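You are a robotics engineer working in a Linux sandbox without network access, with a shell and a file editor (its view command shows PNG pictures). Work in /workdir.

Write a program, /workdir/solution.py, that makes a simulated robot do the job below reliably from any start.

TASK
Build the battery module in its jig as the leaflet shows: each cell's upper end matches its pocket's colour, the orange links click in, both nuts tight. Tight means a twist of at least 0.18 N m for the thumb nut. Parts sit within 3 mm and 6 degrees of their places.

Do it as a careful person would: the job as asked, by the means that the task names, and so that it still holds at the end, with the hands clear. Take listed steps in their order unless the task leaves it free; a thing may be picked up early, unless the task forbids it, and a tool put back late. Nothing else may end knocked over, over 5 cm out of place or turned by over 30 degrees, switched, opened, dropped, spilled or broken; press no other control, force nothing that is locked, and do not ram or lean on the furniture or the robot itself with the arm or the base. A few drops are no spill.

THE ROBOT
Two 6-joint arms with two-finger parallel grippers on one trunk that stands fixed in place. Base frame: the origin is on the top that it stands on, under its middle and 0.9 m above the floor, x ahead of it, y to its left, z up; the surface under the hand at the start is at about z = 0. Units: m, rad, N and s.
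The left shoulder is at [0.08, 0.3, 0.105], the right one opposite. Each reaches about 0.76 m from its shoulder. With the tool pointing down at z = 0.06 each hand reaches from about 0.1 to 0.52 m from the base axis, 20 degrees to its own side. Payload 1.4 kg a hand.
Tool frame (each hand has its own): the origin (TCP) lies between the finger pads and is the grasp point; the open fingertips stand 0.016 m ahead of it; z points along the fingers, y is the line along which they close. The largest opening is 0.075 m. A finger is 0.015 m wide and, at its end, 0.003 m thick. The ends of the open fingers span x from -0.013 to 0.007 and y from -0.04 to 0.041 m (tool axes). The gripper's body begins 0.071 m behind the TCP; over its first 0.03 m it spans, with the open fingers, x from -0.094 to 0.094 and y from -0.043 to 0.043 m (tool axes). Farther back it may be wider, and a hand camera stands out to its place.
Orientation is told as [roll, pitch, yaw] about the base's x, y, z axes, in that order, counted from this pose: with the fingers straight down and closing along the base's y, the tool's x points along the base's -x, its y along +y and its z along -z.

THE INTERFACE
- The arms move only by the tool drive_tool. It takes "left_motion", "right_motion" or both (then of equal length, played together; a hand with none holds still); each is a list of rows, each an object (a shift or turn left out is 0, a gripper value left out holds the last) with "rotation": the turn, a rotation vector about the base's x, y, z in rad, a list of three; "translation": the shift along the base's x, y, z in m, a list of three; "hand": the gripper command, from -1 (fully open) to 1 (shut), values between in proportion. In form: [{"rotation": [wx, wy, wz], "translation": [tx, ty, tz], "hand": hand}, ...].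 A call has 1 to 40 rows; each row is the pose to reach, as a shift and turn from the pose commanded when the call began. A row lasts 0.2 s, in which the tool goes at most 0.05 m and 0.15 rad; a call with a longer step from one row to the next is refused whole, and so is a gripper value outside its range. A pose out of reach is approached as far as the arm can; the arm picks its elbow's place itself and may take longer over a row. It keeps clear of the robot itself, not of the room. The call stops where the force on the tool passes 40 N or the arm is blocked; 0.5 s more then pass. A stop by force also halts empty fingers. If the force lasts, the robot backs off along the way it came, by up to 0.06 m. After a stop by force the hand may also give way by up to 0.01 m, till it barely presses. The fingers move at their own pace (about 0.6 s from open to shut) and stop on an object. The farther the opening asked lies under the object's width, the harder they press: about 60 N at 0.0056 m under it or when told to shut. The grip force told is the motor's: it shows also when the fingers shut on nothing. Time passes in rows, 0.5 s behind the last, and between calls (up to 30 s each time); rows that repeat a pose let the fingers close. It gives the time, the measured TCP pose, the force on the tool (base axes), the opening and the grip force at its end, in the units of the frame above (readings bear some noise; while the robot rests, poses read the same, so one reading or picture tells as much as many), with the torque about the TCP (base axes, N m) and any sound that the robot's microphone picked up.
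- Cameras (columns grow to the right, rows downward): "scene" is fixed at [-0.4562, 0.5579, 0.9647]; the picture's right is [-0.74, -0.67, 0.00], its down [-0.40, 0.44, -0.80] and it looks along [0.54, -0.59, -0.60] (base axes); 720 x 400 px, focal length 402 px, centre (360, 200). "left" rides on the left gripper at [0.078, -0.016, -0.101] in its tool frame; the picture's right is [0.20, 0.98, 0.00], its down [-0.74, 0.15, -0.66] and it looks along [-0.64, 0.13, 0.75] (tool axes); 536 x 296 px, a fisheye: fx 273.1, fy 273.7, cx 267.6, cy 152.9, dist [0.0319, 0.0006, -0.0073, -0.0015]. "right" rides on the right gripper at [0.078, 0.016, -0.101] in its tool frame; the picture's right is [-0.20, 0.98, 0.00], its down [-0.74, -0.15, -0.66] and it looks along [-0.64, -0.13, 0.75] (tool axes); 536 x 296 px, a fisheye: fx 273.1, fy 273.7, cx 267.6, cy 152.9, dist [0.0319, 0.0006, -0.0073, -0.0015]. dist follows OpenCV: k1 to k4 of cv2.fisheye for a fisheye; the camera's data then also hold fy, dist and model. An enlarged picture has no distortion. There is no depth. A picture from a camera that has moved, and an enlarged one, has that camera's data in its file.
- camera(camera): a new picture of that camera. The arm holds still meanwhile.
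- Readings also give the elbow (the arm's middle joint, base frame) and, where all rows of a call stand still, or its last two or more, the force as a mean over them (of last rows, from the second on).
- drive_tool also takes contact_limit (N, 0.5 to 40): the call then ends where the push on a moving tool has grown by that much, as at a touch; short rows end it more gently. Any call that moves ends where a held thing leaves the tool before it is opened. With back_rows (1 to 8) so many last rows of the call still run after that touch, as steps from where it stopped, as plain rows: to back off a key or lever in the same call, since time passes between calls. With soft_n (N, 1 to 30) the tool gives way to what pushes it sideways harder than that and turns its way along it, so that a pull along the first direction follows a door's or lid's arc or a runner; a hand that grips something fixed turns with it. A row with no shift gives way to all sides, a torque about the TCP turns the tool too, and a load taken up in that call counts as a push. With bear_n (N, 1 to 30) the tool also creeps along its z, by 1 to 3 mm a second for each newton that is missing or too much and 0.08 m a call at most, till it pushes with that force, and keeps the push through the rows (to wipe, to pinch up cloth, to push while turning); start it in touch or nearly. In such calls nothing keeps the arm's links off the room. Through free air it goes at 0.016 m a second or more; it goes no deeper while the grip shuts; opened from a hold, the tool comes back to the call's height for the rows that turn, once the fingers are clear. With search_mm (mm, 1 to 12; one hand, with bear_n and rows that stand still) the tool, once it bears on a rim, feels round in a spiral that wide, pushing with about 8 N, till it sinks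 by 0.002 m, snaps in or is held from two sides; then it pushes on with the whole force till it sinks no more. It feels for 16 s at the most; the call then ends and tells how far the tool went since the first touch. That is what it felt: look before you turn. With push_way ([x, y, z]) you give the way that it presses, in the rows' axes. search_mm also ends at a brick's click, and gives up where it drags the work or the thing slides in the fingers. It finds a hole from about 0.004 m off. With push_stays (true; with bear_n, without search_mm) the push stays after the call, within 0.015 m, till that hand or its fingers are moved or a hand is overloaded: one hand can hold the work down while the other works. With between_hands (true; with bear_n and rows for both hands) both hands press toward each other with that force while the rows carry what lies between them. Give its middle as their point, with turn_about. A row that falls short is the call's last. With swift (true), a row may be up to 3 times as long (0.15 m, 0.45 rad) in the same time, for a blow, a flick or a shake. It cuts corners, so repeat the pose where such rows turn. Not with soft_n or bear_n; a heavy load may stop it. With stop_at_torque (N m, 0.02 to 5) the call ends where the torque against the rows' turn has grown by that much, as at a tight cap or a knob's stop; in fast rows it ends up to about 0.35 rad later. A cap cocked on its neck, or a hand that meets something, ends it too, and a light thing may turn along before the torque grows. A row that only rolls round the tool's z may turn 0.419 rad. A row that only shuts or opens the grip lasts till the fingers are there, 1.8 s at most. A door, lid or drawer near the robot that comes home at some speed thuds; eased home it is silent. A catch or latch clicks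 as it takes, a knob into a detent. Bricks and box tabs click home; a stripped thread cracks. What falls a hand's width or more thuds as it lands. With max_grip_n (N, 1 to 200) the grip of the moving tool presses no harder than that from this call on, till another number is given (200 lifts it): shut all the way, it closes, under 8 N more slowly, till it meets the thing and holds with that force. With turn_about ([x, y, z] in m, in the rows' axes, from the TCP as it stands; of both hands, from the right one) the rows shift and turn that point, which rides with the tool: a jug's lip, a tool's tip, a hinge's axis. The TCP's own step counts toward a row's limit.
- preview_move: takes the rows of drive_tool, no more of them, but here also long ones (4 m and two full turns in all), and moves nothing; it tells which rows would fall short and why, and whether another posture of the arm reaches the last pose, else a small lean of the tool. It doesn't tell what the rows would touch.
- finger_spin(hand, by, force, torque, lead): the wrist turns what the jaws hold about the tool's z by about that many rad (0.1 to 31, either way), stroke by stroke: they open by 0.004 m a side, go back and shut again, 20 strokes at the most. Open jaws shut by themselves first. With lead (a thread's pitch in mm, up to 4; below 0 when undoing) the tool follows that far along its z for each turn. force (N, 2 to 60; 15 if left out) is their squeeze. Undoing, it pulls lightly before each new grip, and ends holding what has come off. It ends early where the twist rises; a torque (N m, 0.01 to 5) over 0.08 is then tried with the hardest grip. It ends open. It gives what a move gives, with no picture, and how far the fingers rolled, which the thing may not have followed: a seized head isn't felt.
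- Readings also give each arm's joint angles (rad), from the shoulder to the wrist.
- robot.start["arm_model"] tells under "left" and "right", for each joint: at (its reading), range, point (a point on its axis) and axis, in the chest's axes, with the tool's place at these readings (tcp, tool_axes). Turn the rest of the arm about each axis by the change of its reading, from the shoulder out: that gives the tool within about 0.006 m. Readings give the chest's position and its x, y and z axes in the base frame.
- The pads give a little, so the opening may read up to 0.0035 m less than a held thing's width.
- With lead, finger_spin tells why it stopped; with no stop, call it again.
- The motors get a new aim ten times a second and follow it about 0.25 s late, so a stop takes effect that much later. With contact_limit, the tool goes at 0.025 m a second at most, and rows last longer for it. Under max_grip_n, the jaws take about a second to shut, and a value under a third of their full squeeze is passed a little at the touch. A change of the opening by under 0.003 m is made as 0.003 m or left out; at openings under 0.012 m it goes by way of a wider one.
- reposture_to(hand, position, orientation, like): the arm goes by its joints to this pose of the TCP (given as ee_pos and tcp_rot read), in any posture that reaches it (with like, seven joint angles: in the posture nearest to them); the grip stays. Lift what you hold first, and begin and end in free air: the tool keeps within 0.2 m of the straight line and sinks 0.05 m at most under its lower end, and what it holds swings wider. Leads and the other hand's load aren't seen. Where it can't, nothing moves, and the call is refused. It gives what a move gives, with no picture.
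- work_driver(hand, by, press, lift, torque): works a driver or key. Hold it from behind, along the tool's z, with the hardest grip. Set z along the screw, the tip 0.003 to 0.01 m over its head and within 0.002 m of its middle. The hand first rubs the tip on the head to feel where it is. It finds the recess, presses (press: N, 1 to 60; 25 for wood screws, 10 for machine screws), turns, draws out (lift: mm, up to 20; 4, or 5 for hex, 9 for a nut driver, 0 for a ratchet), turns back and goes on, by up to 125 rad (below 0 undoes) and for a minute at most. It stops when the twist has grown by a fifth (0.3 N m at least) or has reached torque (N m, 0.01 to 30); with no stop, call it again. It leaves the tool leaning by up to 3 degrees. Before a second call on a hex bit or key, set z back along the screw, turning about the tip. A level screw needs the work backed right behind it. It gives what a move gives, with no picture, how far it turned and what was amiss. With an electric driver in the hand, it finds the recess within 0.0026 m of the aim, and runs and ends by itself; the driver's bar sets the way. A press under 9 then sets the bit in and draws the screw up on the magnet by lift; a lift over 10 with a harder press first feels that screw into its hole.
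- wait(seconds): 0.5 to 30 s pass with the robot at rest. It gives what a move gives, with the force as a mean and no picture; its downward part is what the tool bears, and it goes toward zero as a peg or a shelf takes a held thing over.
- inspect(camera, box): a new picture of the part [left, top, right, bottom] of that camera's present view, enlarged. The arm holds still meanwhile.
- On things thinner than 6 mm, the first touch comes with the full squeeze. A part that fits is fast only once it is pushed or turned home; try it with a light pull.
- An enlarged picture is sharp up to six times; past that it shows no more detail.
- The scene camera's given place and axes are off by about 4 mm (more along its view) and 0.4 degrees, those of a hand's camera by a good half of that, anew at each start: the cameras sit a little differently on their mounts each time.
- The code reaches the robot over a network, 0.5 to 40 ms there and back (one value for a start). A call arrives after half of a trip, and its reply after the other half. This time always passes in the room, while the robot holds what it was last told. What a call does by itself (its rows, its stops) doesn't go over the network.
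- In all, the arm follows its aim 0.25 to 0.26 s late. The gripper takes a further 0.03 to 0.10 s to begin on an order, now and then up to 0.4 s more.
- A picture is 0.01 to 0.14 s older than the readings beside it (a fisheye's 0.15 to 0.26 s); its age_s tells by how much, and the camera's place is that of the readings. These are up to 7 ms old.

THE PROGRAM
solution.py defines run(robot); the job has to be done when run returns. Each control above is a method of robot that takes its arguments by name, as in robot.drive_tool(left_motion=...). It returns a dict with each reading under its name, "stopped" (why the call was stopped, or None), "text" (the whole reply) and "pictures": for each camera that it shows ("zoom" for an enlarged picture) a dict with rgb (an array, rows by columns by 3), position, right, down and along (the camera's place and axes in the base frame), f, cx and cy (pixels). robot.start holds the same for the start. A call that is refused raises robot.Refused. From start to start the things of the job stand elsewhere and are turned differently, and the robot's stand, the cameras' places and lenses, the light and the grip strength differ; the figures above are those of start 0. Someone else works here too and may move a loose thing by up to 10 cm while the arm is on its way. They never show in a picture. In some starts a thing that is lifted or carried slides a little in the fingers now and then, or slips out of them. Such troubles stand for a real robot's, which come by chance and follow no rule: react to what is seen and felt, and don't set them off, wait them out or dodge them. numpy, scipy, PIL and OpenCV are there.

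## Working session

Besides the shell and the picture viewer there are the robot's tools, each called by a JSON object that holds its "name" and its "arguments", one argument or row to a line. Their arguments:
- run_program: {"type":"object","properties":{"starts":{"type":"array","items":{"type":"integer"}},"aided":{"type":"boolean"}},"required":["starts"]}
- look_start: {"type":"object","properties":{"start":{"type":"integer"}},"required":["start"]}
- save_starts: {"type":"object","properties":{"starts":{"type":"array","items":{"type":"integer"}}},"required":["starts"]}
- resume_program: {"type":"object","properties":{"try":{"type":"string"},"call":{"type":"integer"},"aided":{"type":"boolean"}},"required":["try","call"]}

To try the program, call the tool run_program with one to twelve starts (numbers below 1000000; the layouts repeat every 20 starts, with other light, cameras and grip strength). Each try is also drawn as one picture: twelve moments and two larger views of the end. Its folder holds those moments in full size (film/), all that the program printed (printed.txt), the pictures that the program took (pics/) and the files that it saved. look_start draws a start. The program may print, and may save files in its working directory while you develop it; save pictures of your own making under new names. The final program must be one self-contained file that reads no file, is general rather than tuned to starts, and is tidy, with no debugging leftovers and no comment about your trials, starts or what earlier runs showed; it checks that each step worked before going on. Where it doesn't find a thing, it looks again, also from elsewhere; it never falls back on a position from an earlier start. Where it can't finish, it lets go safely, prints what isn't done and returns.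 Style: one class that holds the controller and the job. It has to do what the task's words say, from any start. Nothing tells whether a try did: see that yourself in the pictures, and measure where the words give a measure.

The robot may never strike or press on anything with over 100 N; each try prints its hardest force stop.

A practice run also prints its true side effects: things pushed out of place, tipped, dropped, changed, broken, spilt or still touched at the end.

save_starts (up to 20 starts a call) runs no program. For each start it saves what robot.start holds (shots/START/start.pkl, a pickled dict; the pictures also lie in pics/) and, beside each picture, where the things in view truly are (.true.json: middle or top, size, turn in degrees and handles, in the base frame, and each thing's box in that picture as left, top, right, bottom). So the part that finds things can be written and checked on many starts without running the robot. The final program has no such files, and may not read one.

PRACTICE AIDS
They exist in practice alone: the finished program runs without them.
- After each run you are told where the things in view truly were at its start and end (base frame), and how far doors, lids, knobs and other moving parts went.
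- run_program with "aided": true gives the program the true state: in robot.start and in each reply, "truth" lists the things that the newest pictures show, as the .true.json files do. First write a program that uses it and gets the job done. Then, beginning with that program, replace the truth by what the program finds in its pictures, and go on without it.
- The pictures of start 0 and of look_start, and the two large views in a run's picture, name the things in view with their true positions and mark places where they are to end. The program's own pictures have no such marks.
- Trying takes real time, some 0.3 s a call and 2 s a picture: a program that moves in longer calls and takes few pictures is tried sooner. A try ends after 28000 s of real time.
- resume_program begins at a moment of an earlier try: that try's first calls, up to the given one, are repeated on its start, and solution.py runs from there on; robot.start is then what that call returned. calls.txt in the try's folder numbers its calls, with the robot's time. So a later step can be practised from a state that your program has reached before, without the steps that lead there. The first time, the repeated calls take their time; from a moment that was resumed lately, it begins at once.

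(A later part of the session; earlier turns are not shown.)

```bash
cd /workdir; sed -n 1,330p src/job.py
```

```text
    # ---- Finding things ----

    def viewpoint(self, hand, xy, yaw, ahead, height=TRAVEL):
        """The pose from which the camera has this place so far ahead of it."""
        camera = self.arms[hand].mount[:2, 3]
        return pose([*xy, height], yaw) @ pose(-camera - [ahead, 0])

    def inward_yaw(self, hand):
        """The yaw at which a hand's camera looks toward the other hand's side."""
        return -self.arms[hand].side * np.pi / 2

    def park(self, hand):
        stand = pose([250, self.arms[hand].side * 320, TRAVEL], self.inward_yaw(hand) / 2)
        if np.linalg.norm(gap(self.hand_pose(hand), stand) * [1, 1, 1, 100, 100, 100]) > 15:
            self.travel(hand, stand)

    def make_way(self, hand):
        """Parks the other hand."""
        self.park(HANDS[hand == "left"])

    def prepare(self):
        """Calibrates the cameras, finds the module base, and calibrates both arms on it."""
        for hand in HANDS:
            self.move(hand, at_height(self.hand_pose(hand), TRAVEL), WIDEST)
            for x in (250, 200, 300):
                self.move(hand, pose([x, self.arms[hand].side * 300, TRAVEL]))
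                if self.calibrate_mount(hand, self.look(hand)):
                    break
            else:
                raise RuntimeError(f"the {hand} camera does not show its fingers")
        for hand, place in ((hand, [x, self.arms[hand].side * y, TRAVEL])
                            for x in (260, 320, 200) for hand in HANDS for y in (200, 120, 40, 280, 360)):
            self.move(hand, pose(place))
            self.base = find_base(self.look(hand))
            if self.base is not None:
                break
            if abs(place[1]) == 360:
                self.park(hand)
        else:
            raise RuntimeError("the module base was not found")
        self.main, self.helper = HANDS if self.base[1, 3] > 0 else HANDS[::-1]
        self.sight_base(self.main, [(0, 70), (0.45, 110), (-0.45, 60), (-1, 60), (-1.2, 150), (-0.7, 170)])
        self.sight_base(self.helper, [(-1, 220), (-1.2, 215), (-0.85, 200), (-1.1, 190), (-0.75, 225)])

    def sight_base(self, hand, stands):
        """Calibrates an arm from several stands, each a yaw in quarter turns and a distance."""
        for quarters, ahead in stands:
            self.move(hand, self.viewpoint(hand, self.base[:2, 3], -quarters * self.inward_yaw(hand), ahead))
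            view = self.look(hand, apply(self.base, np.vstack([rod_points(xy, 15, POST_TOP, 35) for xy in STUDS])))
            base = find_base(view, self.base)
            if base is not None:
                self.calibrate_arm(hand, view, base)
        self.park(hand)
        if len(self.arms[hand].sightings) < 2:
            raise RuntimeError(f"the {hand} camera does not see the module base well enough")

    def on_module(self, placed):
        x, y, _ = apply(inverse(self.base), placed[:3, 3])
        return abs(x) < 42 and abs(y) < 108

    def astray(self, part):
        """Whether a loose part is anywhere but upright on the mat."""
        return lean_of(part.pose) > 6 * DEG or abs(part.pose[2, 3] - MAT) > 8 or self.on_module(part.pose)

    def notice(self, view):
        """Enters the loose parts that a picture shows, and gives them."""
        seen = []
        for kind, count in KIT:
            fitted = [part.pose for part in self.fitted if part.kind is kind]
            anywhere = kind.name in self.upset
            for placed in find_parts(view, kind, anywhere) if len(fitted) < count else []:
                if self.on_module(placed) and not (anywhere and placed[2, 3] > MAT + 2.5):
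                    continue
                if (distance(placed, view.camera) < 220 and abs(placed[0, 3] - self.base[0, 3]) < 210
                        and not any(coincide(view, kind, placed, other) for other in fitted)):
                    known = [part for part in self.lying(kind)
                             if distance(part.pose, placed) < 14 or anywhere and coincide(view, kind, part.pose, placed)]
                    part = known[0] if known else SimpleNamespace(kind=kind)
                    part.pose = placed
                    self.loose += [] if known else [part]
                    seen.append(part)
        return seen

    def lying(self, kind):
        return [part for part in self.loose if part.kind is kind]

    def missing(self):
        return [kind for kind, count in KIT
                if len(self.lying(kind)) + sum(part.kind is kind for part in self.fitted) < count]

    def stands(self):
        """Hands and poses to look for parts from: round where one was last seen, then all over the bench."""
        hands = (self.main, self.helper)
        for hand, quarters in itertools.product(hands, (1, 0, 0.5, 1.5)) if self.last_seen is not None else []:
            stand = self.viewpoint(hand, self.last_seen, quarters * self.inward_yaw(hand), 70)
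            if self.arms[hand].side * stand[1, 3] > -60 and self.reaches(hand, stand, 6 * DEG):
                yield hand, stand
        for places in ([(270, 330, 0), (360, 330, 1), (340, 130, 1)], [(260, 40, 0), (280, 200, 0), (330, 260, 0.5)],
                       [(210, 150, 0), (210, 380, 0), (300, 440, 0.5), (370, 230, 1), (340, 40, 0.7), (280, 250, 1)]):
            for hand, (x, y, quarters) in itertools.product(hands, places):
                yield hand, pose([x, self.arms[hand].side * y, TRAVEL], quarters * self.inward_yaw(hand))

    def survey(self, kinds):
        """Looks over the bench, stand by stand, until no part of these kinds is missing."""
        for hand, stand in self.stands():
            if not any(kind in kinds for kind in self.missing()):
                break
            self.make_way(hand)
            self.travel(hand, stand, WIDEST)
            self.notice(self.look(hand))

    # ---- Planning ----

    def obstacles(self, skip=None):
        """Points on the upper edges of all that is known to stand on the bench."""
        if self.base is None:
            return np.zeros((0, 3))
        points = [rim_of(part.kind, part.pose) for part in self.loose + self.fitted if part is not skip]
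        module = [oblong_edge(48, 114, POCKET_RIM, RED)[:, :3]]
        module += [round_edge(xy, z, radius, RED)[:, :3] for xy in STUDS for z, radius in ((POST_TOP, 9), (STUD_TOP, 3))]
        return np.vstack(points + [apply(self.base, np.vstack(module))])

    def clearance(self, points, frame, span, opening):
        """The least gap between these points and a hand that comes down open and shuts on a span."""
        x, y, z = apply(inverse(frame), points).T
        front, outer = (np.interp(z, FINGER[:, 0], FINGER[:, column]) for column in (1, 3))
        body = z > 64
        off_x = np.maximum(np.where(body, -110, FINGER_BACK) - x, x - np.where(body, 94, front))
        off_y = np.maximum(np.where(body, -99, span / 2) - np.abs(y), np.abs(y) - np.maximum(43 * body, opening / 2 + outer))
        return np.max([off_x, off_y, -FINGER_TIP - z], axis=0).min()

    def plan_grip(self, hand, kind, placed, opening, skip=None, lean=0.5 * DEG):
        """The hand's pose for holding a part that stands here, clear of its neighbours, or None."""
        points, options = self.obstacles(skip), []
        for turn in np.arange(24) * 15 * DEG if kind.round else (-np.pi / 2, np.pi / 2):
            frame = upright(placed @ pose([0, 0, kind.grip], turn))
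            room = self.clearance(points, frame, kind.span, opening)
            options.append((min(room, 5) - abs(yaw_of(frame) - self.inward_yaw(hand)) * (1 if kind.round else 4), frame))
        for _, frame in sorted(options, key=lambda option: -option[0]):
            if self.reaches(hand, frame, lean) and self.reaches(hand, raised(frame, 30), lean + 4 * DEG):
                return frame
        return None

    def overhead(self, hand, frame):
        """The highest upright pose above this one, up to the travel height, in which the hand hardly leans."""
        for height in np.arange(max(TRAVEL, frame[2, 3] + 50), frame[2, 3] + 45, -12):
            if self.reaches(hand, at_height(upright(frame), height), 4 * DEG):
                return at_height(upright(frame), height)
        return raised(upright(frame), 45)

    def can_hold(self, hand, frame):
        """Whether the hand reaches this pose and the way to it, without going far to the other hand's side."""
        return self.arms[hand].side * frame[1, 3] > -100 and self.reaches(hand, frame, 2 * DEG) and all(
            self.reaches(hand, other, 8 * DEG) for other in (frame @ pose([0, 0, 30]), raised(frame, 45)))

    def plan_tipping(self, kind, placed, points):
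        """The hand, hold and end pose that roll a part, lying between the hands, a quarter turn toward upright."""
        roll, (x, y, _) = attitude(placed), apply(placed, pinch_point(kind))
        if not (220 < x < 330 and abs(y) < 90 and abs(underside(kind, placed) - MAT) < 6 and roll):
            return None
        lean, short = (35 * DEG, 0) if kind in CELLS else (40 * DEG, 7 * DEG)
        hold = hold_at(kind, roll, pinch_point(kind), lean, -np.pi / 2)
        end = pose([x, y, MAT], yaw_of(placed)) @ resting(kind, roll - np.pi / 2 + short)
        if all(self.clearance(points, frame @ hold, kind.span, kind.span + 14) > 2 for frame in (placed, end)):
            for hand in (self.helper, self.main):
                if self.can_hold(hand, placed @ hold) and self.can_hold(hand, end @ hold):
                    return hand, hold, end
        return None

    def plan_recovery(self, part):
        """The hand, hold and end pose that bring a stray part a step nearer to standing on the mat, or None.

        A part that is rolled over is first laid between the hands, and there tipped up.
        """
        kind, roll, points, side = part.kind, attitude(part.pose), self.obstacles(part), self.arms[self.main].side
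        twins = [part.pose] + [part.pose @ pose(yaw=np.pi)] * (roll == np.pi)
        for placed in twins:
            tipping = self.plan_tipping(kind, placed, points)
            if tipping:
                part.pose = placed
                return tipping
        spots = (pose([x, side * y, MAT], (90 + side * way) * DEG) @ resting(kind, roll)
                 for way, x, y in itertools.product((10, 20, 0, -15), (250, 230, 270), (-55, -35, -75)))
        spots = [spot for spot in spots if self.plan_tipping(kind, spot, points)]
        options = [(min(self.clearance(points, part.pose @ hold, kind.span, kind.span + 9), 4), hold, lean)
                   for hold, lean in holds_for(kind, roll)]
        options.sort(key=lambda option: 4 * abs(option[2]) - option[0] + self.dice.uniform(0, 2))
        for (room, hold, _), hand in itertools.product(options, (self.main, self.helper)):
            if room > -1.5 and self.can_hold(hand, part.pose @ hold):
                if not roll:
                    return hand, hold, None
                for spot in spots:
                    for end in [spot] + [spot @ pose(yaw=np.pi)] * (roll == np.pi):
                        if self.can_hold(hand, end @ hold):
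                            return hand, hold, end
        return None

    # ---- Taking and holding ----

    def track(self, hand, part, fallen=False):
        """Looks whether a part is still about where it was, and sharpens its pose."""
        found = fit(self.look(hand), look_of(part.kind, part.pose), part.pose, FALLEN if fallen else LYING)
        there = found.share > part.kind.sure - 0.1 * fallen
        part.pose = found.pose if there else part.pose
        return there

    def approach(self, hand, part, hold):
        """Goes over a loose part and finds it again. Gives the hold to take it with, or None."""
        opening, planned, fallen = min(WIDEST, part.kind.span + 14), part.pose, hold is not None
        frame = planned @ hold if fallen else self.plan_grip(hand, part.kind, planned, opening, part, 8 * DEG)
        if frame is None:
            return self.forget(part)
        self.make_way(hand)
        self.travel(hand, self.overhead(hand, frame), WIDEST)
        if not any(other is part for other in self.notice(self.look(hand))) and not self.track(hand, part, fallen):
            return self.forget(part)
        if fallen:
            part.pose = part.pose @ pose(yaw=np.pi * (part.pose[:3, 0] @ planned[:3, 0] < 0))
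            return hold if np.linalg.norm(gap(planned, part.pose)[3:]) < 20 * DEG else None
        frame = self.plan_grip(hand, part.kind, part.pose, opening, part, 8 * DEG)
        return None if frame is None or self.astray(part) else inverse(levelled(part.pose)) @ frame

    def take(self, hand, part, hold=None):
        """Takes a loose part; a stray one with the given hold. False if it is no longer there or is missed."""
        kind, fallen = part.kind, hold is not None
        opening = min(WIDEST, kind.span + (9 if fallen else 14))
        hold = self.approach(hand, part, hold)
        if hold is None:
            return False
        overhead = self.overhead(hand, part.pose @ hold)
        if abs(gap(self.hand_pose(hand), overhead)[5]) > 0.3:
            self.move(hand, overhead)
        clear = np.clip(rim_of(kind, inverse(hold))[:, 2].max(), None, 6) + FINGER_TIP + 8
        for height in [clear + 22] * fallen + [clear, 0]:
            frame = levelled(part.pose) @ hold @ pose([0, 0, height])
            self.move(hand, frame, opening, 15)
            self.settle(hand, frame, 1.2, 2)
            if not self.track(hand, part, fallen):
                self.move(hand, overhead)
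                self.forget(part)
                return False
        self.settle(hand, levelled(part.pose) @ hold, 0.8, 3)
        self.pinch(hand)
        frame = self.hand_pose(hand)
        if abs(self.width(hand) - kind.span) > 5:
            self.grip(hand, opening)
            self.move(hand, overhead)
            return False
        self.forget(part)
        relative = inverse(frame) @ part.pose
        relative[1, 3] = 0
        if kind.round and not attitude(part.pose):
            relative = relative @ pose(yaw=-yaw_of(relative))
        elif kind is not BOARD and not attitude(part.pose) and yaw_of(relative) * self.inward_yaw(hand) > 0:
            relative = relative @ pose(yaw=np.pi)
        self.arms[hand].held = SimpleNamespace(kind=kind, relative=relative, turn=0)
        self.move(hand, raised(levelled(frame), 30), stride=10)
        return True

    def forget(self, part):
        self.loose = [other for other in self.loose if other is not part]
        self.last_seen = part.pose[:2, 3]

    def gauge(self, hand, view):
        """Measures how the held part sits in the fingers, also after a slide. False if it does not show there."""
        held = self.arms[hand].held
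        freedom = (2, 2, 1.5, 3 * DEG, 3 * DEG, 0.01 if held.kind.round else 2 * DEG)
        best = fit(view, held.kind.whole_look, view.hand @ held.relative, freedom)
        if best.share < 0.75:
            slides = [pose([x, 0, z], pitch=pitch * DEG) for x, z, pitch in
                      itertools.product((-5, 0, 5), (0, -4, -8, -12), (-14, -7, 0, 7, 14))]
            other = max((fit(view, held.kind.whole_look, view.hand @ slide @ held.relative, freedom) for slide in slides),
                        key=lambda found: found.count)
            best = other if other.count > 1.2 * best.count else best
        if best.share > 0.55:
            held.relative = inverse(view.hand) @ best.pose
        return best.share > 0.55

    def release(self, hand):
        """Lets go of the held part and lifts the fingers off it. Only between cells do they open narrowly."""
        kind, self.arms[hand].held = self.arms[hand].held.kind, None
        self.grip(hand, kind.span + (7 if kind in CELLS else 14))
        self.move(hand, raised(self.hand_pose(hand), 30), stride=10)

    def free_spot(self, kind, favourite=None):
        """A free place on the mat where both hands can take a part of this kind."""
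        points, opening, side = self.obstacles(), min(WIDEST, kind.span + 14), self.arms[self.main].side
        points, spots = points[np.linalg.norm(points[:, :2] - [290, 0], axis=1) < 260], []
        for x, y, yaw in itertools.product(range(240, 331, 10), range(-80, 21, 10), (0, -0.35, -0.7, -1.05)):
            spot = pose([x, side * y, MAT], side * yaw)
            room = (np.abs(apply(inverse(spot), points)[:, :2]) - kind.size[:2] / 2).max(1).min()
            for hand in HANDS:
                frame = spot @ pose([0, 0, kind.grip], self.inward_yaw(hand))
                room = min(room, self.clearance(points, frame, kind.span, opening))
            stretch = max(np.linalg.norm(spot[:2, 3] - arm.pivots[0, :2]) for arm in self.arms.values())
            bonus = 4 * (favourite is not None and np.allclose(spot, favourite))
            spots.append((min(room, 15) - max(stretch - 375, 0) / 5 + yaw + bonus, spot))
        for _, spot in sorted(spots, key=lambda option: -option[0]):
            if all(self.plan_grip(hand, kind, spot, opening) is not None for hand in HANDS):
                return spot
        raise RuntimeError("there is no free place between the hands")

    def carrying(self, hand, placed):
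        """The hand's pose that brings the held part to this place."""
        held = self.arms[hand].held
        return levelled(placed) @ pose(yaw=held.turn) @ inverse(held.relative)

    def held_pose(self, hand):
        return self.hand_pose(hand) @ self.arms[hand].held.relative

    def lay(self, hand, spot):
        """Lowers the held part to this place on the mat. True if it got there and was let go."""
        kind = self.arms[hand].held.kind
        self.move(hand, self.carrying(hand, raised(spot, 15)))
        self.move(hand, self.carrying(hand, raised(spot, -4)), stride=5)
        self.gauge(hand, self.look(hand))
        placed = self.held_pose(hand)
        if underside(kind, placed) > MAT + 5:
            return False
        x, y, _ = apply(placed, [0, 0, kind.size[2] / 2])
        self.loose.append(SimpleNamespace(kind=kind, pose=pose([x, y, MAT], yaw_of(placed)) @ resting(kind, attitude(placed))))
        self.release(hand)
        return True

    def set_down(self, hand, end=None):
        """Sets the held part down on the mat: at the given pose, or else upright where both hands reach it."""
        held = self.arms[hand].held
        held.turn = self.inward_yaw(hand) * (held.kind.round and end is None)
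        spot = self.free_spot(held.kind) if end is None else end
```

```bash
cd /workdir; sed -n 330,640p src/job.py; cat src/devtail.py src/x3.py src/x4.py src/mk.sh
```

```text
        spot = self.free_spot(held.kind) if end is None else end
        for _ in range(5):
            self.travel(hand, self.carrying(hand, raised(spot, 45)))
            view = self.look(hand)
            self.gauge(hand, view)
            self.notice(without(view, rim_of(held.kind, self.held_pose(hand))))
            planned, spot = spot, self.free_spot(held.kind, spot) if end is None else end
            if np.allclose(planned, spot) and self.lay(hand, spot):
                return
        raise RuntimeError(f"the {held.kind.name} cannot be set down")

    def shift(self, part, hand, hold=None, end=None):
        """Takes a loose part and sets it down between the hands."""
        if self.take(hand, part, hold):
            self.set_down(hand, end)

    def recover(self, kind):
        """Searches for what is missing of a kind, and works on one of its stray parts. False if none can be."""
        if kind in self.missing():
            self.upset.add(kind.name)
            self.survey([kind])
        for part in filter(self.astray, self.lying(kind)):
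            plan = self.plan_recovery(part)
            if plan:
                self.shift(part, *plan)
                return True
        return False

    def fetch(self, kind):
        """Gets a part of this kind into the main hand."""
        for _ in range(16):
            if self.recover(kind):
                continue
            parts = [part for part in self.lying(kind) if not self.astray(part)]
            if not parts:
                break
            part = min(parts, key=lambda part: distance(part.pose, self.base))
            if (self.arms[self.main].side * part.pose[1, 3] < -100
                    or self.plan_grip(self.main, kind, part.pose, kind.span, part) is None):
                self.shift(part, self.helper)
                continue
            if kind in PLATES:
                self.study_module()
            if self.take(self.main, part):
                return
        raise RuntimeError(f"no {kind.name} could be taken")

    # ---- Building ----

    def refine_base(self, view):
        """Sharpens the module's pose from what shows of the base, or of the topmost plate on it."""
        look, level, above = base_look, 0, self.fitted
        for i, part in enumerate(self.fitted):
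            if part.kind in PLATES:
                look, level, above = part.kind.look, part.seat[2, 3], self.fitted[i + 1:]
        bodies = [apply(self.base, rod_points(xy, max(POST_TOP, self.stack_height() if level else 0), STUD_TOP, 3)) for xy in STUDS]
        for part in above:
            points = rim_of(part.kind, part.seat)
            bodies.append(apply(self.base, np.maximum(points, [-np.inf, -np.inf, POCKET_RIM])))
        held = self.arms[self.main].held
        bodies += [rim_of(held.kind, view.hand @ held.relative)] if held else []
        found = fit(without(view, *bodies), look, raised(self.base, level), (3, 3, 1.5, 0.3 * DEG, 0.3 * DEG, 1 * DEG), (8, 5, 3, 2))
        if found.count > 25 and found.share > 0.5:
            self.base = raised(found.pose, -level)
        return found.count > 25 and found.share > 0.5

    def stack_height(self):
        return max(part.seat[2, 3] + part.kind.face for part in self.fitted if part.kind in PLATES)

    def let_go(self, seat, rest):
        """Lets go of the held part. True if it then shows at rest; else it counts as loose again."""
        part = SimpleNamespace(kind=self.arms[self.main].held.kind, seat=seat, pose=self.base @ rest)
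        self.release(self.main)
        if self.track(self.main, part) and np.linalg.norm(gap(part.pose, self.base @ rest)[:3]) < 4:
            self.fitted.append(part)
            return True
        self.unseat(part)
        return False

    def unseat(self, part):
        self.fitted = [other for other in self.fitted if other is not part]
        self.loose.append(part)
        self.upset.add(part.kind.name)

    def align(self, seat, height, tolerance):
        """Brings the held part over its seat, by sight. False if it had to be set down, to be taken anew."""
        hand = self.main
        held = self.arms[hand].held
        for _ in range(4):
            self.move(hand, self.carrying(hand, raised(self.base @ seat, height)), stride=15)
            self.settle(hand, self.carrying(hand, raised(self.base @ seat, height)), tolerance, 3)
            view = self.look(hand)
            among_cells = seat[2, 3] + height < POCKET_FLOOR + CELL
            if not among_cells and not self.gauge(hand, view):
                continue
            if held.kind not in PLATES:
                self.refine_base(view)
            goal = self.carrying(hand, raised(self.base @ seat, height))
            if not self.reaches(hand, self.carrying(hand, self.base @ seat), 2.5 * DEG):
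                break
            if np.linalg.norm(gap(view.hand, goal)[:3]) < 4 and self.settle(hand, goal, tolerance):
                return True
        self.set_down(hand)
        return False

    def lower(self, place, margin=2.5):
        """Lowers the held part to a place on the module, with a light wiggle if it catches. True if it gets there."""
        hand = self.main
        self.move(hand, self.carrying(hand, raised(self.base @ place, -3)), stride=3)
        if self.held_height() > place[2, 3] + margin:
            caught = self.held_height()
            goal = self.carrying(hand, self.base @ at_height(place, caught - 5))
            self.follow(hand, [shifted(goal, [2.2 * np.cos(turn), 2.2 * np.sin(turn), 0, 0, 0, DEG * np.sin(1.5 * turn)])
                               for turn in np.linspace(0, 4 * np.pi, 24)] + [goal])
            if self.held_height() < caught - 2:
                self.move(hand, self.carrying(hand, raised(self.base @ place, -3)), stride=3)
        return self.held_height() < place[2, 3] + margin

    def insert_cell(self, seat):
        """Puts the held cell into a pocket. False if it has to be taken anew."""
        hand = self.main
        held = self.arms[hand].held
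        held.turn = yaw_of(self.plan_grip(hand, held.kind, self.base @ seat, held.kind.span + 7)) - yaw_of(self.base)
        self.travel(hand, self.carrying(hand, raised(self.base @ seat, CELL + 12)))
        for offset in SEARCH[:8]:
            aimed = seat @ pose(offset[:2])
            if not self.align(aimed, CELL + 12, 1.5) or not self.align(aimed, 19, 0.9):
                return False
            if self.lower(aimed):
                return self.let_go(seat, seat)
        raise RuntimeError("a cell does not go into its pocket")

    def insert_link(self, seat):
        """Sets the held link on its two cells and presses it in. False if it has to be taken anew."""
        hand = self.main
        self.travel(hand, self.carrying(hand, raised(self.base @ seat, 30)))
        for offset in SEARCH[:8]:
            aimed = seat @ pose(offset[:2], offset[2])
            if not self.align(aimed, 6, 0.7):
                return False
            if self.lower(aimed, 2.2):
                return self.let_go(seat, seat) and self.press_link(self.fitted[-1])
        raise RuntimeError("a link does not go onto its cells")

    def press_link(self, link):
        """Presses a link's middle with the shut fingertips, harder and harder, till it is heard to snap in."""
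        hand, snaps = self.main, self.snaps
        touch = upright(raised(link.pose, LINK.size[2] + FINGER_TIP))
        self.move(hand, raised(touch, 25), 0)
        self.move(hand, raised(touch, 5), stride=10)
        self.settle(hand, raised(touch, 5), 1.2, 3)
        self.move(hand, touch, stride=3)
        for force in (12, 20, 25, 30):
            if self.snaps == snaps:
                self.drive(hand, [np.zeros(6)] * 6, bear_n=force)
        for _ in range(3):
            if self.snaps == snaps and not self.readings["stopped"]:
                self.drive(hand, [np.r_[0, 0, -depth, 0, 0, 0] for depth in (1, 2, 3, 4, 4)])
        self.withdraw(hand, raised(touch, 35))
        if self.snaps == snaps:
            self.unseat(link)
        return self.snaps > snaps

    def study_module(self):
        """With the hand still empty, sights the module from where a plate will hide it."""
        hand = self.main
        stand = upright(self.base) @ pose([0, 0, STUD_TOP + 24], self.inward_yaw(hand))
        self.make_way(hand)
        self.travel(hand, stand, WIDEST)
        self.move(hand, stand)
        self.settle(hand, stand, 1.5, 2)
        if not self.refine_base(self.look(hand)):
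            raise RuntimeError("the module does not show as it should")

    def held_height(self):
        """How high the held part's underside is on the module, at its higher stud hole."""
        holes = np.c_[STUDS, [0, 0]] * (self.arms[self.main].held.kind in PLATES)
        return apply(inverse(upright(self.base)) @ self.held_pose(self.main), holes)[:, 2].max()

    def thread(self, seat):
        """Lowers the held plate or nut over the studs as far as it slides. False if it has to be taken anew."""
        hand = self.main
        held, tips = self.arms[hand].held, at_height(seat, STUD_TOP)
        rest = at_height(seat, THREAD_TOP) if held.kind is NUT else seat
        held.turn = self.inward_yaw(hand) / 2 * held.kind.round
        self.travel(hand, self.carrying(hand, raised(self.base @ tips, 12)))
        if not self.align(tips, 12, 2):
            return False
        for offset in SEARCH:
            aimed = tips @ pose(offset[:2], offset[2])
            if not self.align(aimed, 3, 0.6):
                return False
            self.move(hand, self.carrying(hand, raised(self.base @ aimed, -7)), stride=2)
            if self.sunk_below(STUD_TOP - 3):
                if held.kind in PLATES:
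                    self.move(hand, self.carrying(hand, raised(self.base @ rest, 12)), stride=6)
                if self.lower(rest) and self.sunk_below(rest[2, 3] + 3):
                    return self.let_go(seat, rest)
        raise RuntimeError(f"the {held.kind.name} does not go over the studs")

    def sunk_below(self, height):
        """Whether a picture shows the held part below this height on the module."""
        return self.gauge(self.main, self.look(self.main)) and self.held_height() < height

    def tighten(self, nut, seated=False):
        """Runs a nut down with a light grip, then turns it on in small steps till the wrist feels it tight.

        False if the nut is no longer on its stud.
        """
        hand, opening, firm = self.main, NUT.span + 14, 0
        yaws = [yaw for yaw in np.arange(170, -171, -10) * DEG
                if self.reaches(hand, pose(nut.pose[:3, 3] + [0, 0, NUT.grip], yaw))][1:-1]
        self.travel(hand, pose(nut.pose[:3, 3] + [0, 0, NUT.grip + 15], yaws[0]), opening)
        for _ in range(30):
            self.move(hand, pose(nut.pose[:3, 3] + [0, 0, NUT.grip + 1], yaws[0]), opening, 10)
            if not self.track(hand, nut):
                self.unseat(nut)
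                return False
            place = nut.pose[:3, 3] + [0, 0, NUT.grip]
            low = nut.pose[2, 3] < (self.base @ nut.seat)[2, 3] + 3
            self.settle(hand, pose(place + [0, 0, 1], yaws[0]), 1, 2)
            self.grip(hand, 0, max_grip_n=TIGHTENING_GRIP if seated else RUNNING_GRIP)
            for yaw in np.linspace(yaws[0], yaws[-1], 45 if seated else 7 if low else 4)[1:]:
                slipped = (not self.move(hand, pose(place, yaw)) or distance(self.hand_pose(hand), nut.pose) > 3
                           or self.width(hand) < NUT.span - 2.5)
                self.twists.append(self.readings[hand + "_wrist_torque"][2])
                twist = self.twists[-1] - np.median(self.twists[:18])
                firm += seated and not slipped and twist > TIGHT
                if low and not seated and (slipped or twist > 0.09):
                    seated = True
                    break
                if slipped or firm == 2:
                    break
            self.grip(hand, opening)
            if firm == 2:
                self.move(hand, raised(self.hand_pose(hand), 20), stride=10)
                return True
        raise RuntimeError("a thumb nut does not get tight")

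    def build_in(self, kind, seat, insert):
        """Fetches a part and inserts it, again and again till it is in."""
        for _ in range(8):
            with contextlib.suppress(InterruptedError):
                self.fetch(kind)
                if insert(seat):
                    return
        raise RuntimeError(f"the {kind.name} does not stay in the fingers or in its place")

    def fit_cells(self):
        for index in (0, 2, 4, 6, 8, 1, 3, 5, 7, 9):
            self.build_in((RED_CELL, BLUE_CELL)[index % 2], pose([*POCKETS[index], POCKET_FLOOR]), self.insert_cell)

    def fit_holder(self):
        self.build_in(HOLDER, pose([0, 0, POST_TOP]), self.thread)

    def fit_links(self):
        for y in POCKETS[:5, 1]:
            self.build_in(LINK, pose([0, y, LINK_SEAT]), self.insert_link)

    def fit_board(self):
        self.build_in(BOARD, pose([0, 0, HOLDER_TOP]), self.thread)

    def fit_lid(self):
        self.build_in(LID, pose([0, 0, HOLDER_TOP]), self.thread)

    def fit_nuts(self):
        for stud in STUDS:
            self.build_in(NUT, pose([*stud, LID_TOP]), lambda seat: self.thread(seat) and self.tighten(self.fitted[-1]))
        if not self.tighten(self.fitted[-2], seated=True):
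            raise RuntimeError("the first thumb nut does not show on its stud")

    def find_kit(self):
        self.survey(KINDS)
        if self.missing():
            print("Not found so far:", ", ".join(kind.name for kind in self.missing()))

    def clear_hand(self, hand):
        """Sets down what a hand still holds, on the mat or else right where it is, and parks the hand."""
        with contextlib.suppress(RuntimeError, InterruptedError, self.robot.Refused):
            if self.arms[hand].held:
                self.set_down(hand)
        with contextlib.suppress(RuntimeError, InterruptedError, self.robot.Refused):
            if self.arms[hand].held:
                depths = np.linspace(0, self.held_pose(hand)[2, 3] + 5, 40)
                self.drive(hand, [np.r_[0, 0, -depth, 0, 0, 0] for depth in depths], contact_limit=10)
                self.release(hand)
        with contextlib.suppress(RuntimeError, self.robot.Refused):
            self.park(hand)

    def build(self):
        steps = [("finding the base", self.prepare), ("finding the parts", self.find_kit), ("cells", self.fit_cells),
                 ("holder", self.fit_holder), ("links", self.fit_links), ("board", self.fit_board),
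                 ("lid", self.fit_lid), ("nuts", self.fit_nuts)]
        try:
            while steps:
                steps[0][1]()
                steps.pop(0)
            print("The module is built and both nuts are tight.")
        except (RuntimeError, self.robot.Refused) as error:
            print(f"Stopped, since {error}. Not done: {', '.join(name for name, _ in steps)}.")
        for hand in sorted(HANDS, key=lambda hand: self.arms[hand].held is not None):
            self.clear_hand(hand)


import pickle, time, traceback, os
np.set_printoptions(precision=2, suppress=True, linewidth=170)
def PP(T): return np.r_[T[:3,3],Rotation.from_matrix(T[:3,:3]).as_euler('xyz')/DEG].round().astype(int).tolist()
class Dev(ModuleBuilder):
    def __init__(s, robot):
        s.log=[]; s.moves=[]; s.tag=''; s.f=open('dev.txt','w'); s.ncall=0
        class Wrap:
            start=robot.start; Refused=robot.Refused
            def __getattr__(w,name):
                fn=getattr(robot,name)
                def call(**k):
                    r=fn(**k); s.ncall+=1
                    if r.get('truth') is not None and name=='inspect': s.truth=r['truth']
                    return r
                return call
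        s.truth=None
        super().__init__(Wrap())
    def say(s,*a): print(f'[{s.ncall} t{s.readings["clock"]:.0f} p{len(s.log)}]',*a,file=s.f,flush=True)
    def new_view(s,hand,picture):
        v=super().new_view(hand,picture)
        n=len(s.log); s.log.append(n); os.makedirs('v',exist_ok=True)
        pickle.dump(dict(h=hand,jpg=cv2.imencode('.png',picture['rgb'])[1],focal=v.focal,centre=v.centre,camera=v.camera,hand=v.hand,hidden=np.packbits(v.hidden),tag=s.tag,truth=s.truth,base=s.base,call=s.ncall,
            read={k:x for k,x in s.readings.items() if k not in('pictures','arm_model','truth')}),open(f'v/{n}.pkl','wb'))
        return v
    def drive(s,hand,changes,opening=None,**o):
        try: ok=super().drive(hand,changes,opening,**o); r=s.readings
        except InterruptedError: s.say('DROPPED',s.upset,s.hand_pose(hand)[:3,3].round());raise
        s.moves.append((hand,s.tag,s.arms[hand].aim.copy(),s.read_pose(hand),s.read_joints(hand),r[hand+'_wrist_force'],r['stopped'],o))
        T=s.hand_pose(hand); e=gap(s.read_pose(hand),s.arms[hand].aim)
        extra=[l for l in r['text'].split('\n') if any(w in l for w in('reach','heard','click','thud','crack','short','left the','ank'))]
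        s.say('   ',hand[0],len(changes),T[:3,3].round(1),(Rotation.from_matrix(T[:3,:3]).as_euler('xyz')/DEG).round(1),'slack',e[:3].round(1),(e[3:]/DEG).round(1),'F',r[hand+'_wrist_force'],('tz',r[hand+'_wrist_torque'][2]) if s.tag=='tighten' else '','w',round(s.width(hand),1),r[hand+'_grasp_force'],o or '',r['stopped'] or '',extra or '')
        return ok
    def checkpoint(s,name):
        def enc(p): return None if p is None else dict(vars(p),kind=p.kind.name)
        st=dict(arms={h:dict(vars(a),held=enc(a.held)) for h,a in s.arms.items()},base=s.base,loose=[enc(p) for p in s.loose],fitted=[enc(p) for p in s.fitted],ncall=s.ncall,
                rest={k:v for k,v in vars(s).items() if k in('main','helper','twists','upset','last_seen')})
        pickle.dump(st,open(f'ck_{name}.pkl','wb'));s.say('CHECKPOINT',name)
    def restore(s,path):
        st=pickle.load(open(path,'rb'));K={k.name:k for k,_ in KIT}
        def dec(p): return None if p is None else SimpleNamespace(**dict(p,kind=K[p['kind']]))
        s.arms={h:SimpleNamespace(**{'rests':1,**a,'held':dec(a['held'])}) for h,a in st['arms'].items()};s.base=st['base'];s.loose=[dec(p) for p in st['loose']];s.fitted=[dec(p) for p in st['fitted']];s.ncall=st['ncall'];vars(s).update(st['rest'])
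        for a in s.arms.values():
            if a.limits[2,0]<.5: a.limits=a.limits+[.02,-.02];a.limits[2,0]=STRAIGHTEST_ELBOW
    def new_arm(s,hand):
        return None if RESUME else super().new_arm(hand)
    def calibrate_arm(s,h,v,T):
        super().calibrate_arm(h,v,T);a=s.arms[h]
        s.say('cal',h,a.offsets/DEG,a.shift,s.base[:2,3])
    def notice(s,v):
        seen=super().notice(v);s.say('noticed',' '.join(f'{p.kind.name.split()[0][:3]}({p.pose[0,3]:.0f},{p.pose[1,3]:.0f},{p.pose[2,3]-MAT:.0f})'+(f'ASTRAY{PP(p.pose)[3:]}' if s.astray(p) else '') for p in seen));return seen
    def plan_recovery(s,part):
        t=time.process_time();r=super().plan_recovery(part);s.say('PLAN',part.kind.name,PP(part.pose),r and (r[0],PP(part.pose@r[1]),None if r[2] is None else (PP(r[2]),PP(r[2]@r[1]))),round(time.process_time()-t,1));return r
def _wrap(name):
    def w(s,*a,**k):
        old=s.tag;s.tag=name;s.say('>>',name,*[getattr(getattr(x,'kind',x),'name',x if isinstance(x,str) else '') for x in a if not callable(x) and not isinstance(x,np.ndarray)])
        r=getattr(ModuleBuilder,name)(s,*a,**k);s.say('<<',name,r if isinstance(r,(bool,np.bool_)) else '');s.tag=old;return r
    setattr(Dev,name,w)
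for _n in 'prepare survey take insert_cell shift thread insert_link tighten set_down press_link study_module let_go'.split():
    if hasattr(ModuleBuilder,_n):_wrap(_n)
_fit=fit;DEV=[None]
def fit(view,look,guess,freedom,*a):
    r=_fit(view,look,guess,freedom,*a);import sys
    who=sys._getframe(1).f_code.co_name
    if who=='<genexpr>':who=sys._getframe(2).f_code.co_name
    if DEV[0] and who not in('find_parts','calibrate_mount'):
        d=gap(guess,r.pose);DEV[0].say('  fit',who,r.count,round(r.share,2),'d',d[:3].round(1),(d[3:]/DEG).round(1));DEV[0].fits.append((len(DEV[0].log)-1,who,apply(r.pose,look(apply(inverse(r.pose),view.camera[:3,3]))[:,:3]).astype(np.float32)))
    return r
RESUME=None
def devrun(robot,steps):
    b=Dev(robot);b.fits=[];DEV[0]=b;t=time.process_time()
    if RESUME:b.restore('/workdir/runs/'+RESUME)
    try:steps(b)
    except Exception:print(traceback.format_exc().strip().split('\n')[-1][:150]);b.say(traceback.format_exc())
    pickle.dump((b.fits,b.moves),open('fits.pkl','wb'));print('cpu',round(time.process_time()-t),'pics',len(b.log))
U=np.array([1,1,1,DEG,DEG,DEG])
def tr(b,tag,*ws):
    for t in (b.truth or []):
        if any(w in t['name'] for w in ws) and 0.03<t['centre'][1]<.22 and t['centre'][0]<.31: b.say('TRUTH',tag,t['name'],t['centre'],t['yaw'],t['tilt'],t['foot_top_z'])
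def spin(b,h,**k):
    r=b.readings=b.robot.finger_spin(hand=h,**k);b.reset_aim(h);T=b.hand_pose(h)
    b.say('SPIN',k,T[:3,3].round(1),(Rotation.from_matrix(T[:3,:3]).as_euler('xyz')/DEG).round(1),'w',b.width(h),r['stopped'],[l for l in r['text'].split('\n') if not l.startswith(('left_','right_','chest','clock','left j','right j'))],[k for k in r if not k.startswith(('left','right'))])
def nuts(b):
    for t in (b.truth or []):
        if 'nut' in t['name']: b.say('TRUTH',t)
def nuts(b):
    for t in (b.truth or []):
        if 'nut' in t['name'] and t['centre'][2]>.05: b.say('TRUTH',t['centre'],t['yaw'],t['tilt'],t['foot_top_z'])
def tq(b,h): 
    r=b.readings;b.say('   torque',r[h+'_wrist_torque'],r.get(h+'_mean force'),'lag',(gap(b.read_pose(h),b.arms[h].aim)[3:]/DEG).round(1),'j6',r[h+'_joint angles'][6])
def audit(b,tag):
    T=b.truth or [];B=[t for t in T if 'lower' in t['name']]
    c=np.array(B[0]['centre'][:2]) if B else np.array([.256,.127]);out=[]
    for t in T:
        d=1000*(np.array(t['centre'][:2])-c)
        if abs(d[0])<45 and abs(d[1])<110 and 'kit' not in t['name']: out.append(f"{t['name'].split()[-1][:4]}({d[0]:.0f},{d[1]:.0f},{1000*t['foot_top_z'][0]-12:.0f};{t['yaw']:.0f},{t['tilt']})")
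    b.say('AUDIT',tag,c,' '.join(sorted(out)))
STAGES=['fit_cells','fit_holder','fit_links','fit_board','fit_lid','fit_nuts']
def full(b,first=None):
    names=['prepare','find_kit']+STAGES
    def staged(n,fn):
        def go():
            if first and names.index(n)<names.index(first): return
            try: fn()
            except Exception: b.say(traceback.format_exc());raise
            audit(b,n)
            if n!='prepare': b.checkpoint('survey' if n=='find_kit' else n)
        return go
    for n in names: setattr(b,n,staged(n,getattr(b,n)))
    b.build()
def _lower(s,place,*a):
    r=ModuleBuilder.lower(s,place,*a);s.say('LOWER',r,s.arms[s.main].held and (s.arms[s.main].held.kind.name,round(s.held_height()-place[2,3],1)));return r
Dev.lower=_lower
RESUME='025_start31/ck_survey.pkl'
def drop(b,h,part,goal,share):
    assert b.take(h,part)
    held=b.arms[h].held;held.turn=b.inward_yaw(h)*held.kind.round
    fr=b.route(h,b.carrying(h,goal))
    if share==0: b.grip(h,held.kind.span+5)
    else:
        b.move(h,fr[0]);k=max(1,int(share*len(fr)));b.follow(h,fr[1:k+1]) if k>1 else None
        step=gap(fr[min(k,len(fr)-2)],fr[min(k+1,len(fr)-1)]);b.drive(h,[step*.5,step,step*1.3],held.kind.span+6)
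    b.arms[h].held=None;T=b.hand_pose(h);b.say('DROP',held.kind.name,T[:3,3],b.readings['text'][-200:].replace('\n',' '))
    b.move(h,at_height(T,max(T[2,3],175)),WIDEST);b.look(h)
def run(robot):
    def steps(b):
        for i,share in enumerate((0,.1,.35,.6,.9)):
            part=min(b.lying(RED_CELL),key=lambda p:distance(p.pose,b.base))
            drop(b,'left',part,b.base@pose([*POCKETS[2*i],POCKET_FLOOR+CELL+12]),share)
        for xy,q in (((270,330),0),((300,330),1),((260,130),0),((280,150),1),((240,40),1),((200,250),0)):
            b.travel('left',pose([*xy,TRAVEL],q*b.inward_yaw('left')));b.look('left')
        b.park('left')
        for k,share in ((LINK,0),(LINK,.5),(NUT,0),(NUT,.6),(LID,.5)):
            part=min(b.lying(k),key=lambda p:distance(p.pose,b.base))
            drop(b,'right',part,raised(b.free_spot(k),45),share)
        b.park('right')
    devrun(robot,steps)
RESUME='027_start117/ck_survey.pkl'
def run(robot):
    def steps(b):
        for h in HANDS: b.reset_aim(h)
        reds=sorted(b.lying(RED_CELL),key=lambda p:distance(p.pose,b.base))
        for p in reds[:2]: b.forget(p)
        seat=pose([*POCKETS[0],POCKET_FLOOR]);b.fitted.append(SimpleNamespace(kind=RED_CELL,seat=seat,pose=b.base@seat))
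        b.upset.add('red cell');b.last_seen=np.array([317.,297])
        b.build_in(RED_CELL,pose([*POCKETS[2],POCKET_FLOOR]),b.insert_cell)
        b.study_module();audit(b,'end');print('done')
    devrun(robot,steps)
#!/bin/bash
cd /workdir/src; cat core.py ctl.py "$@" > ../solution.py; python3 -m py_compile ../solution.py
```

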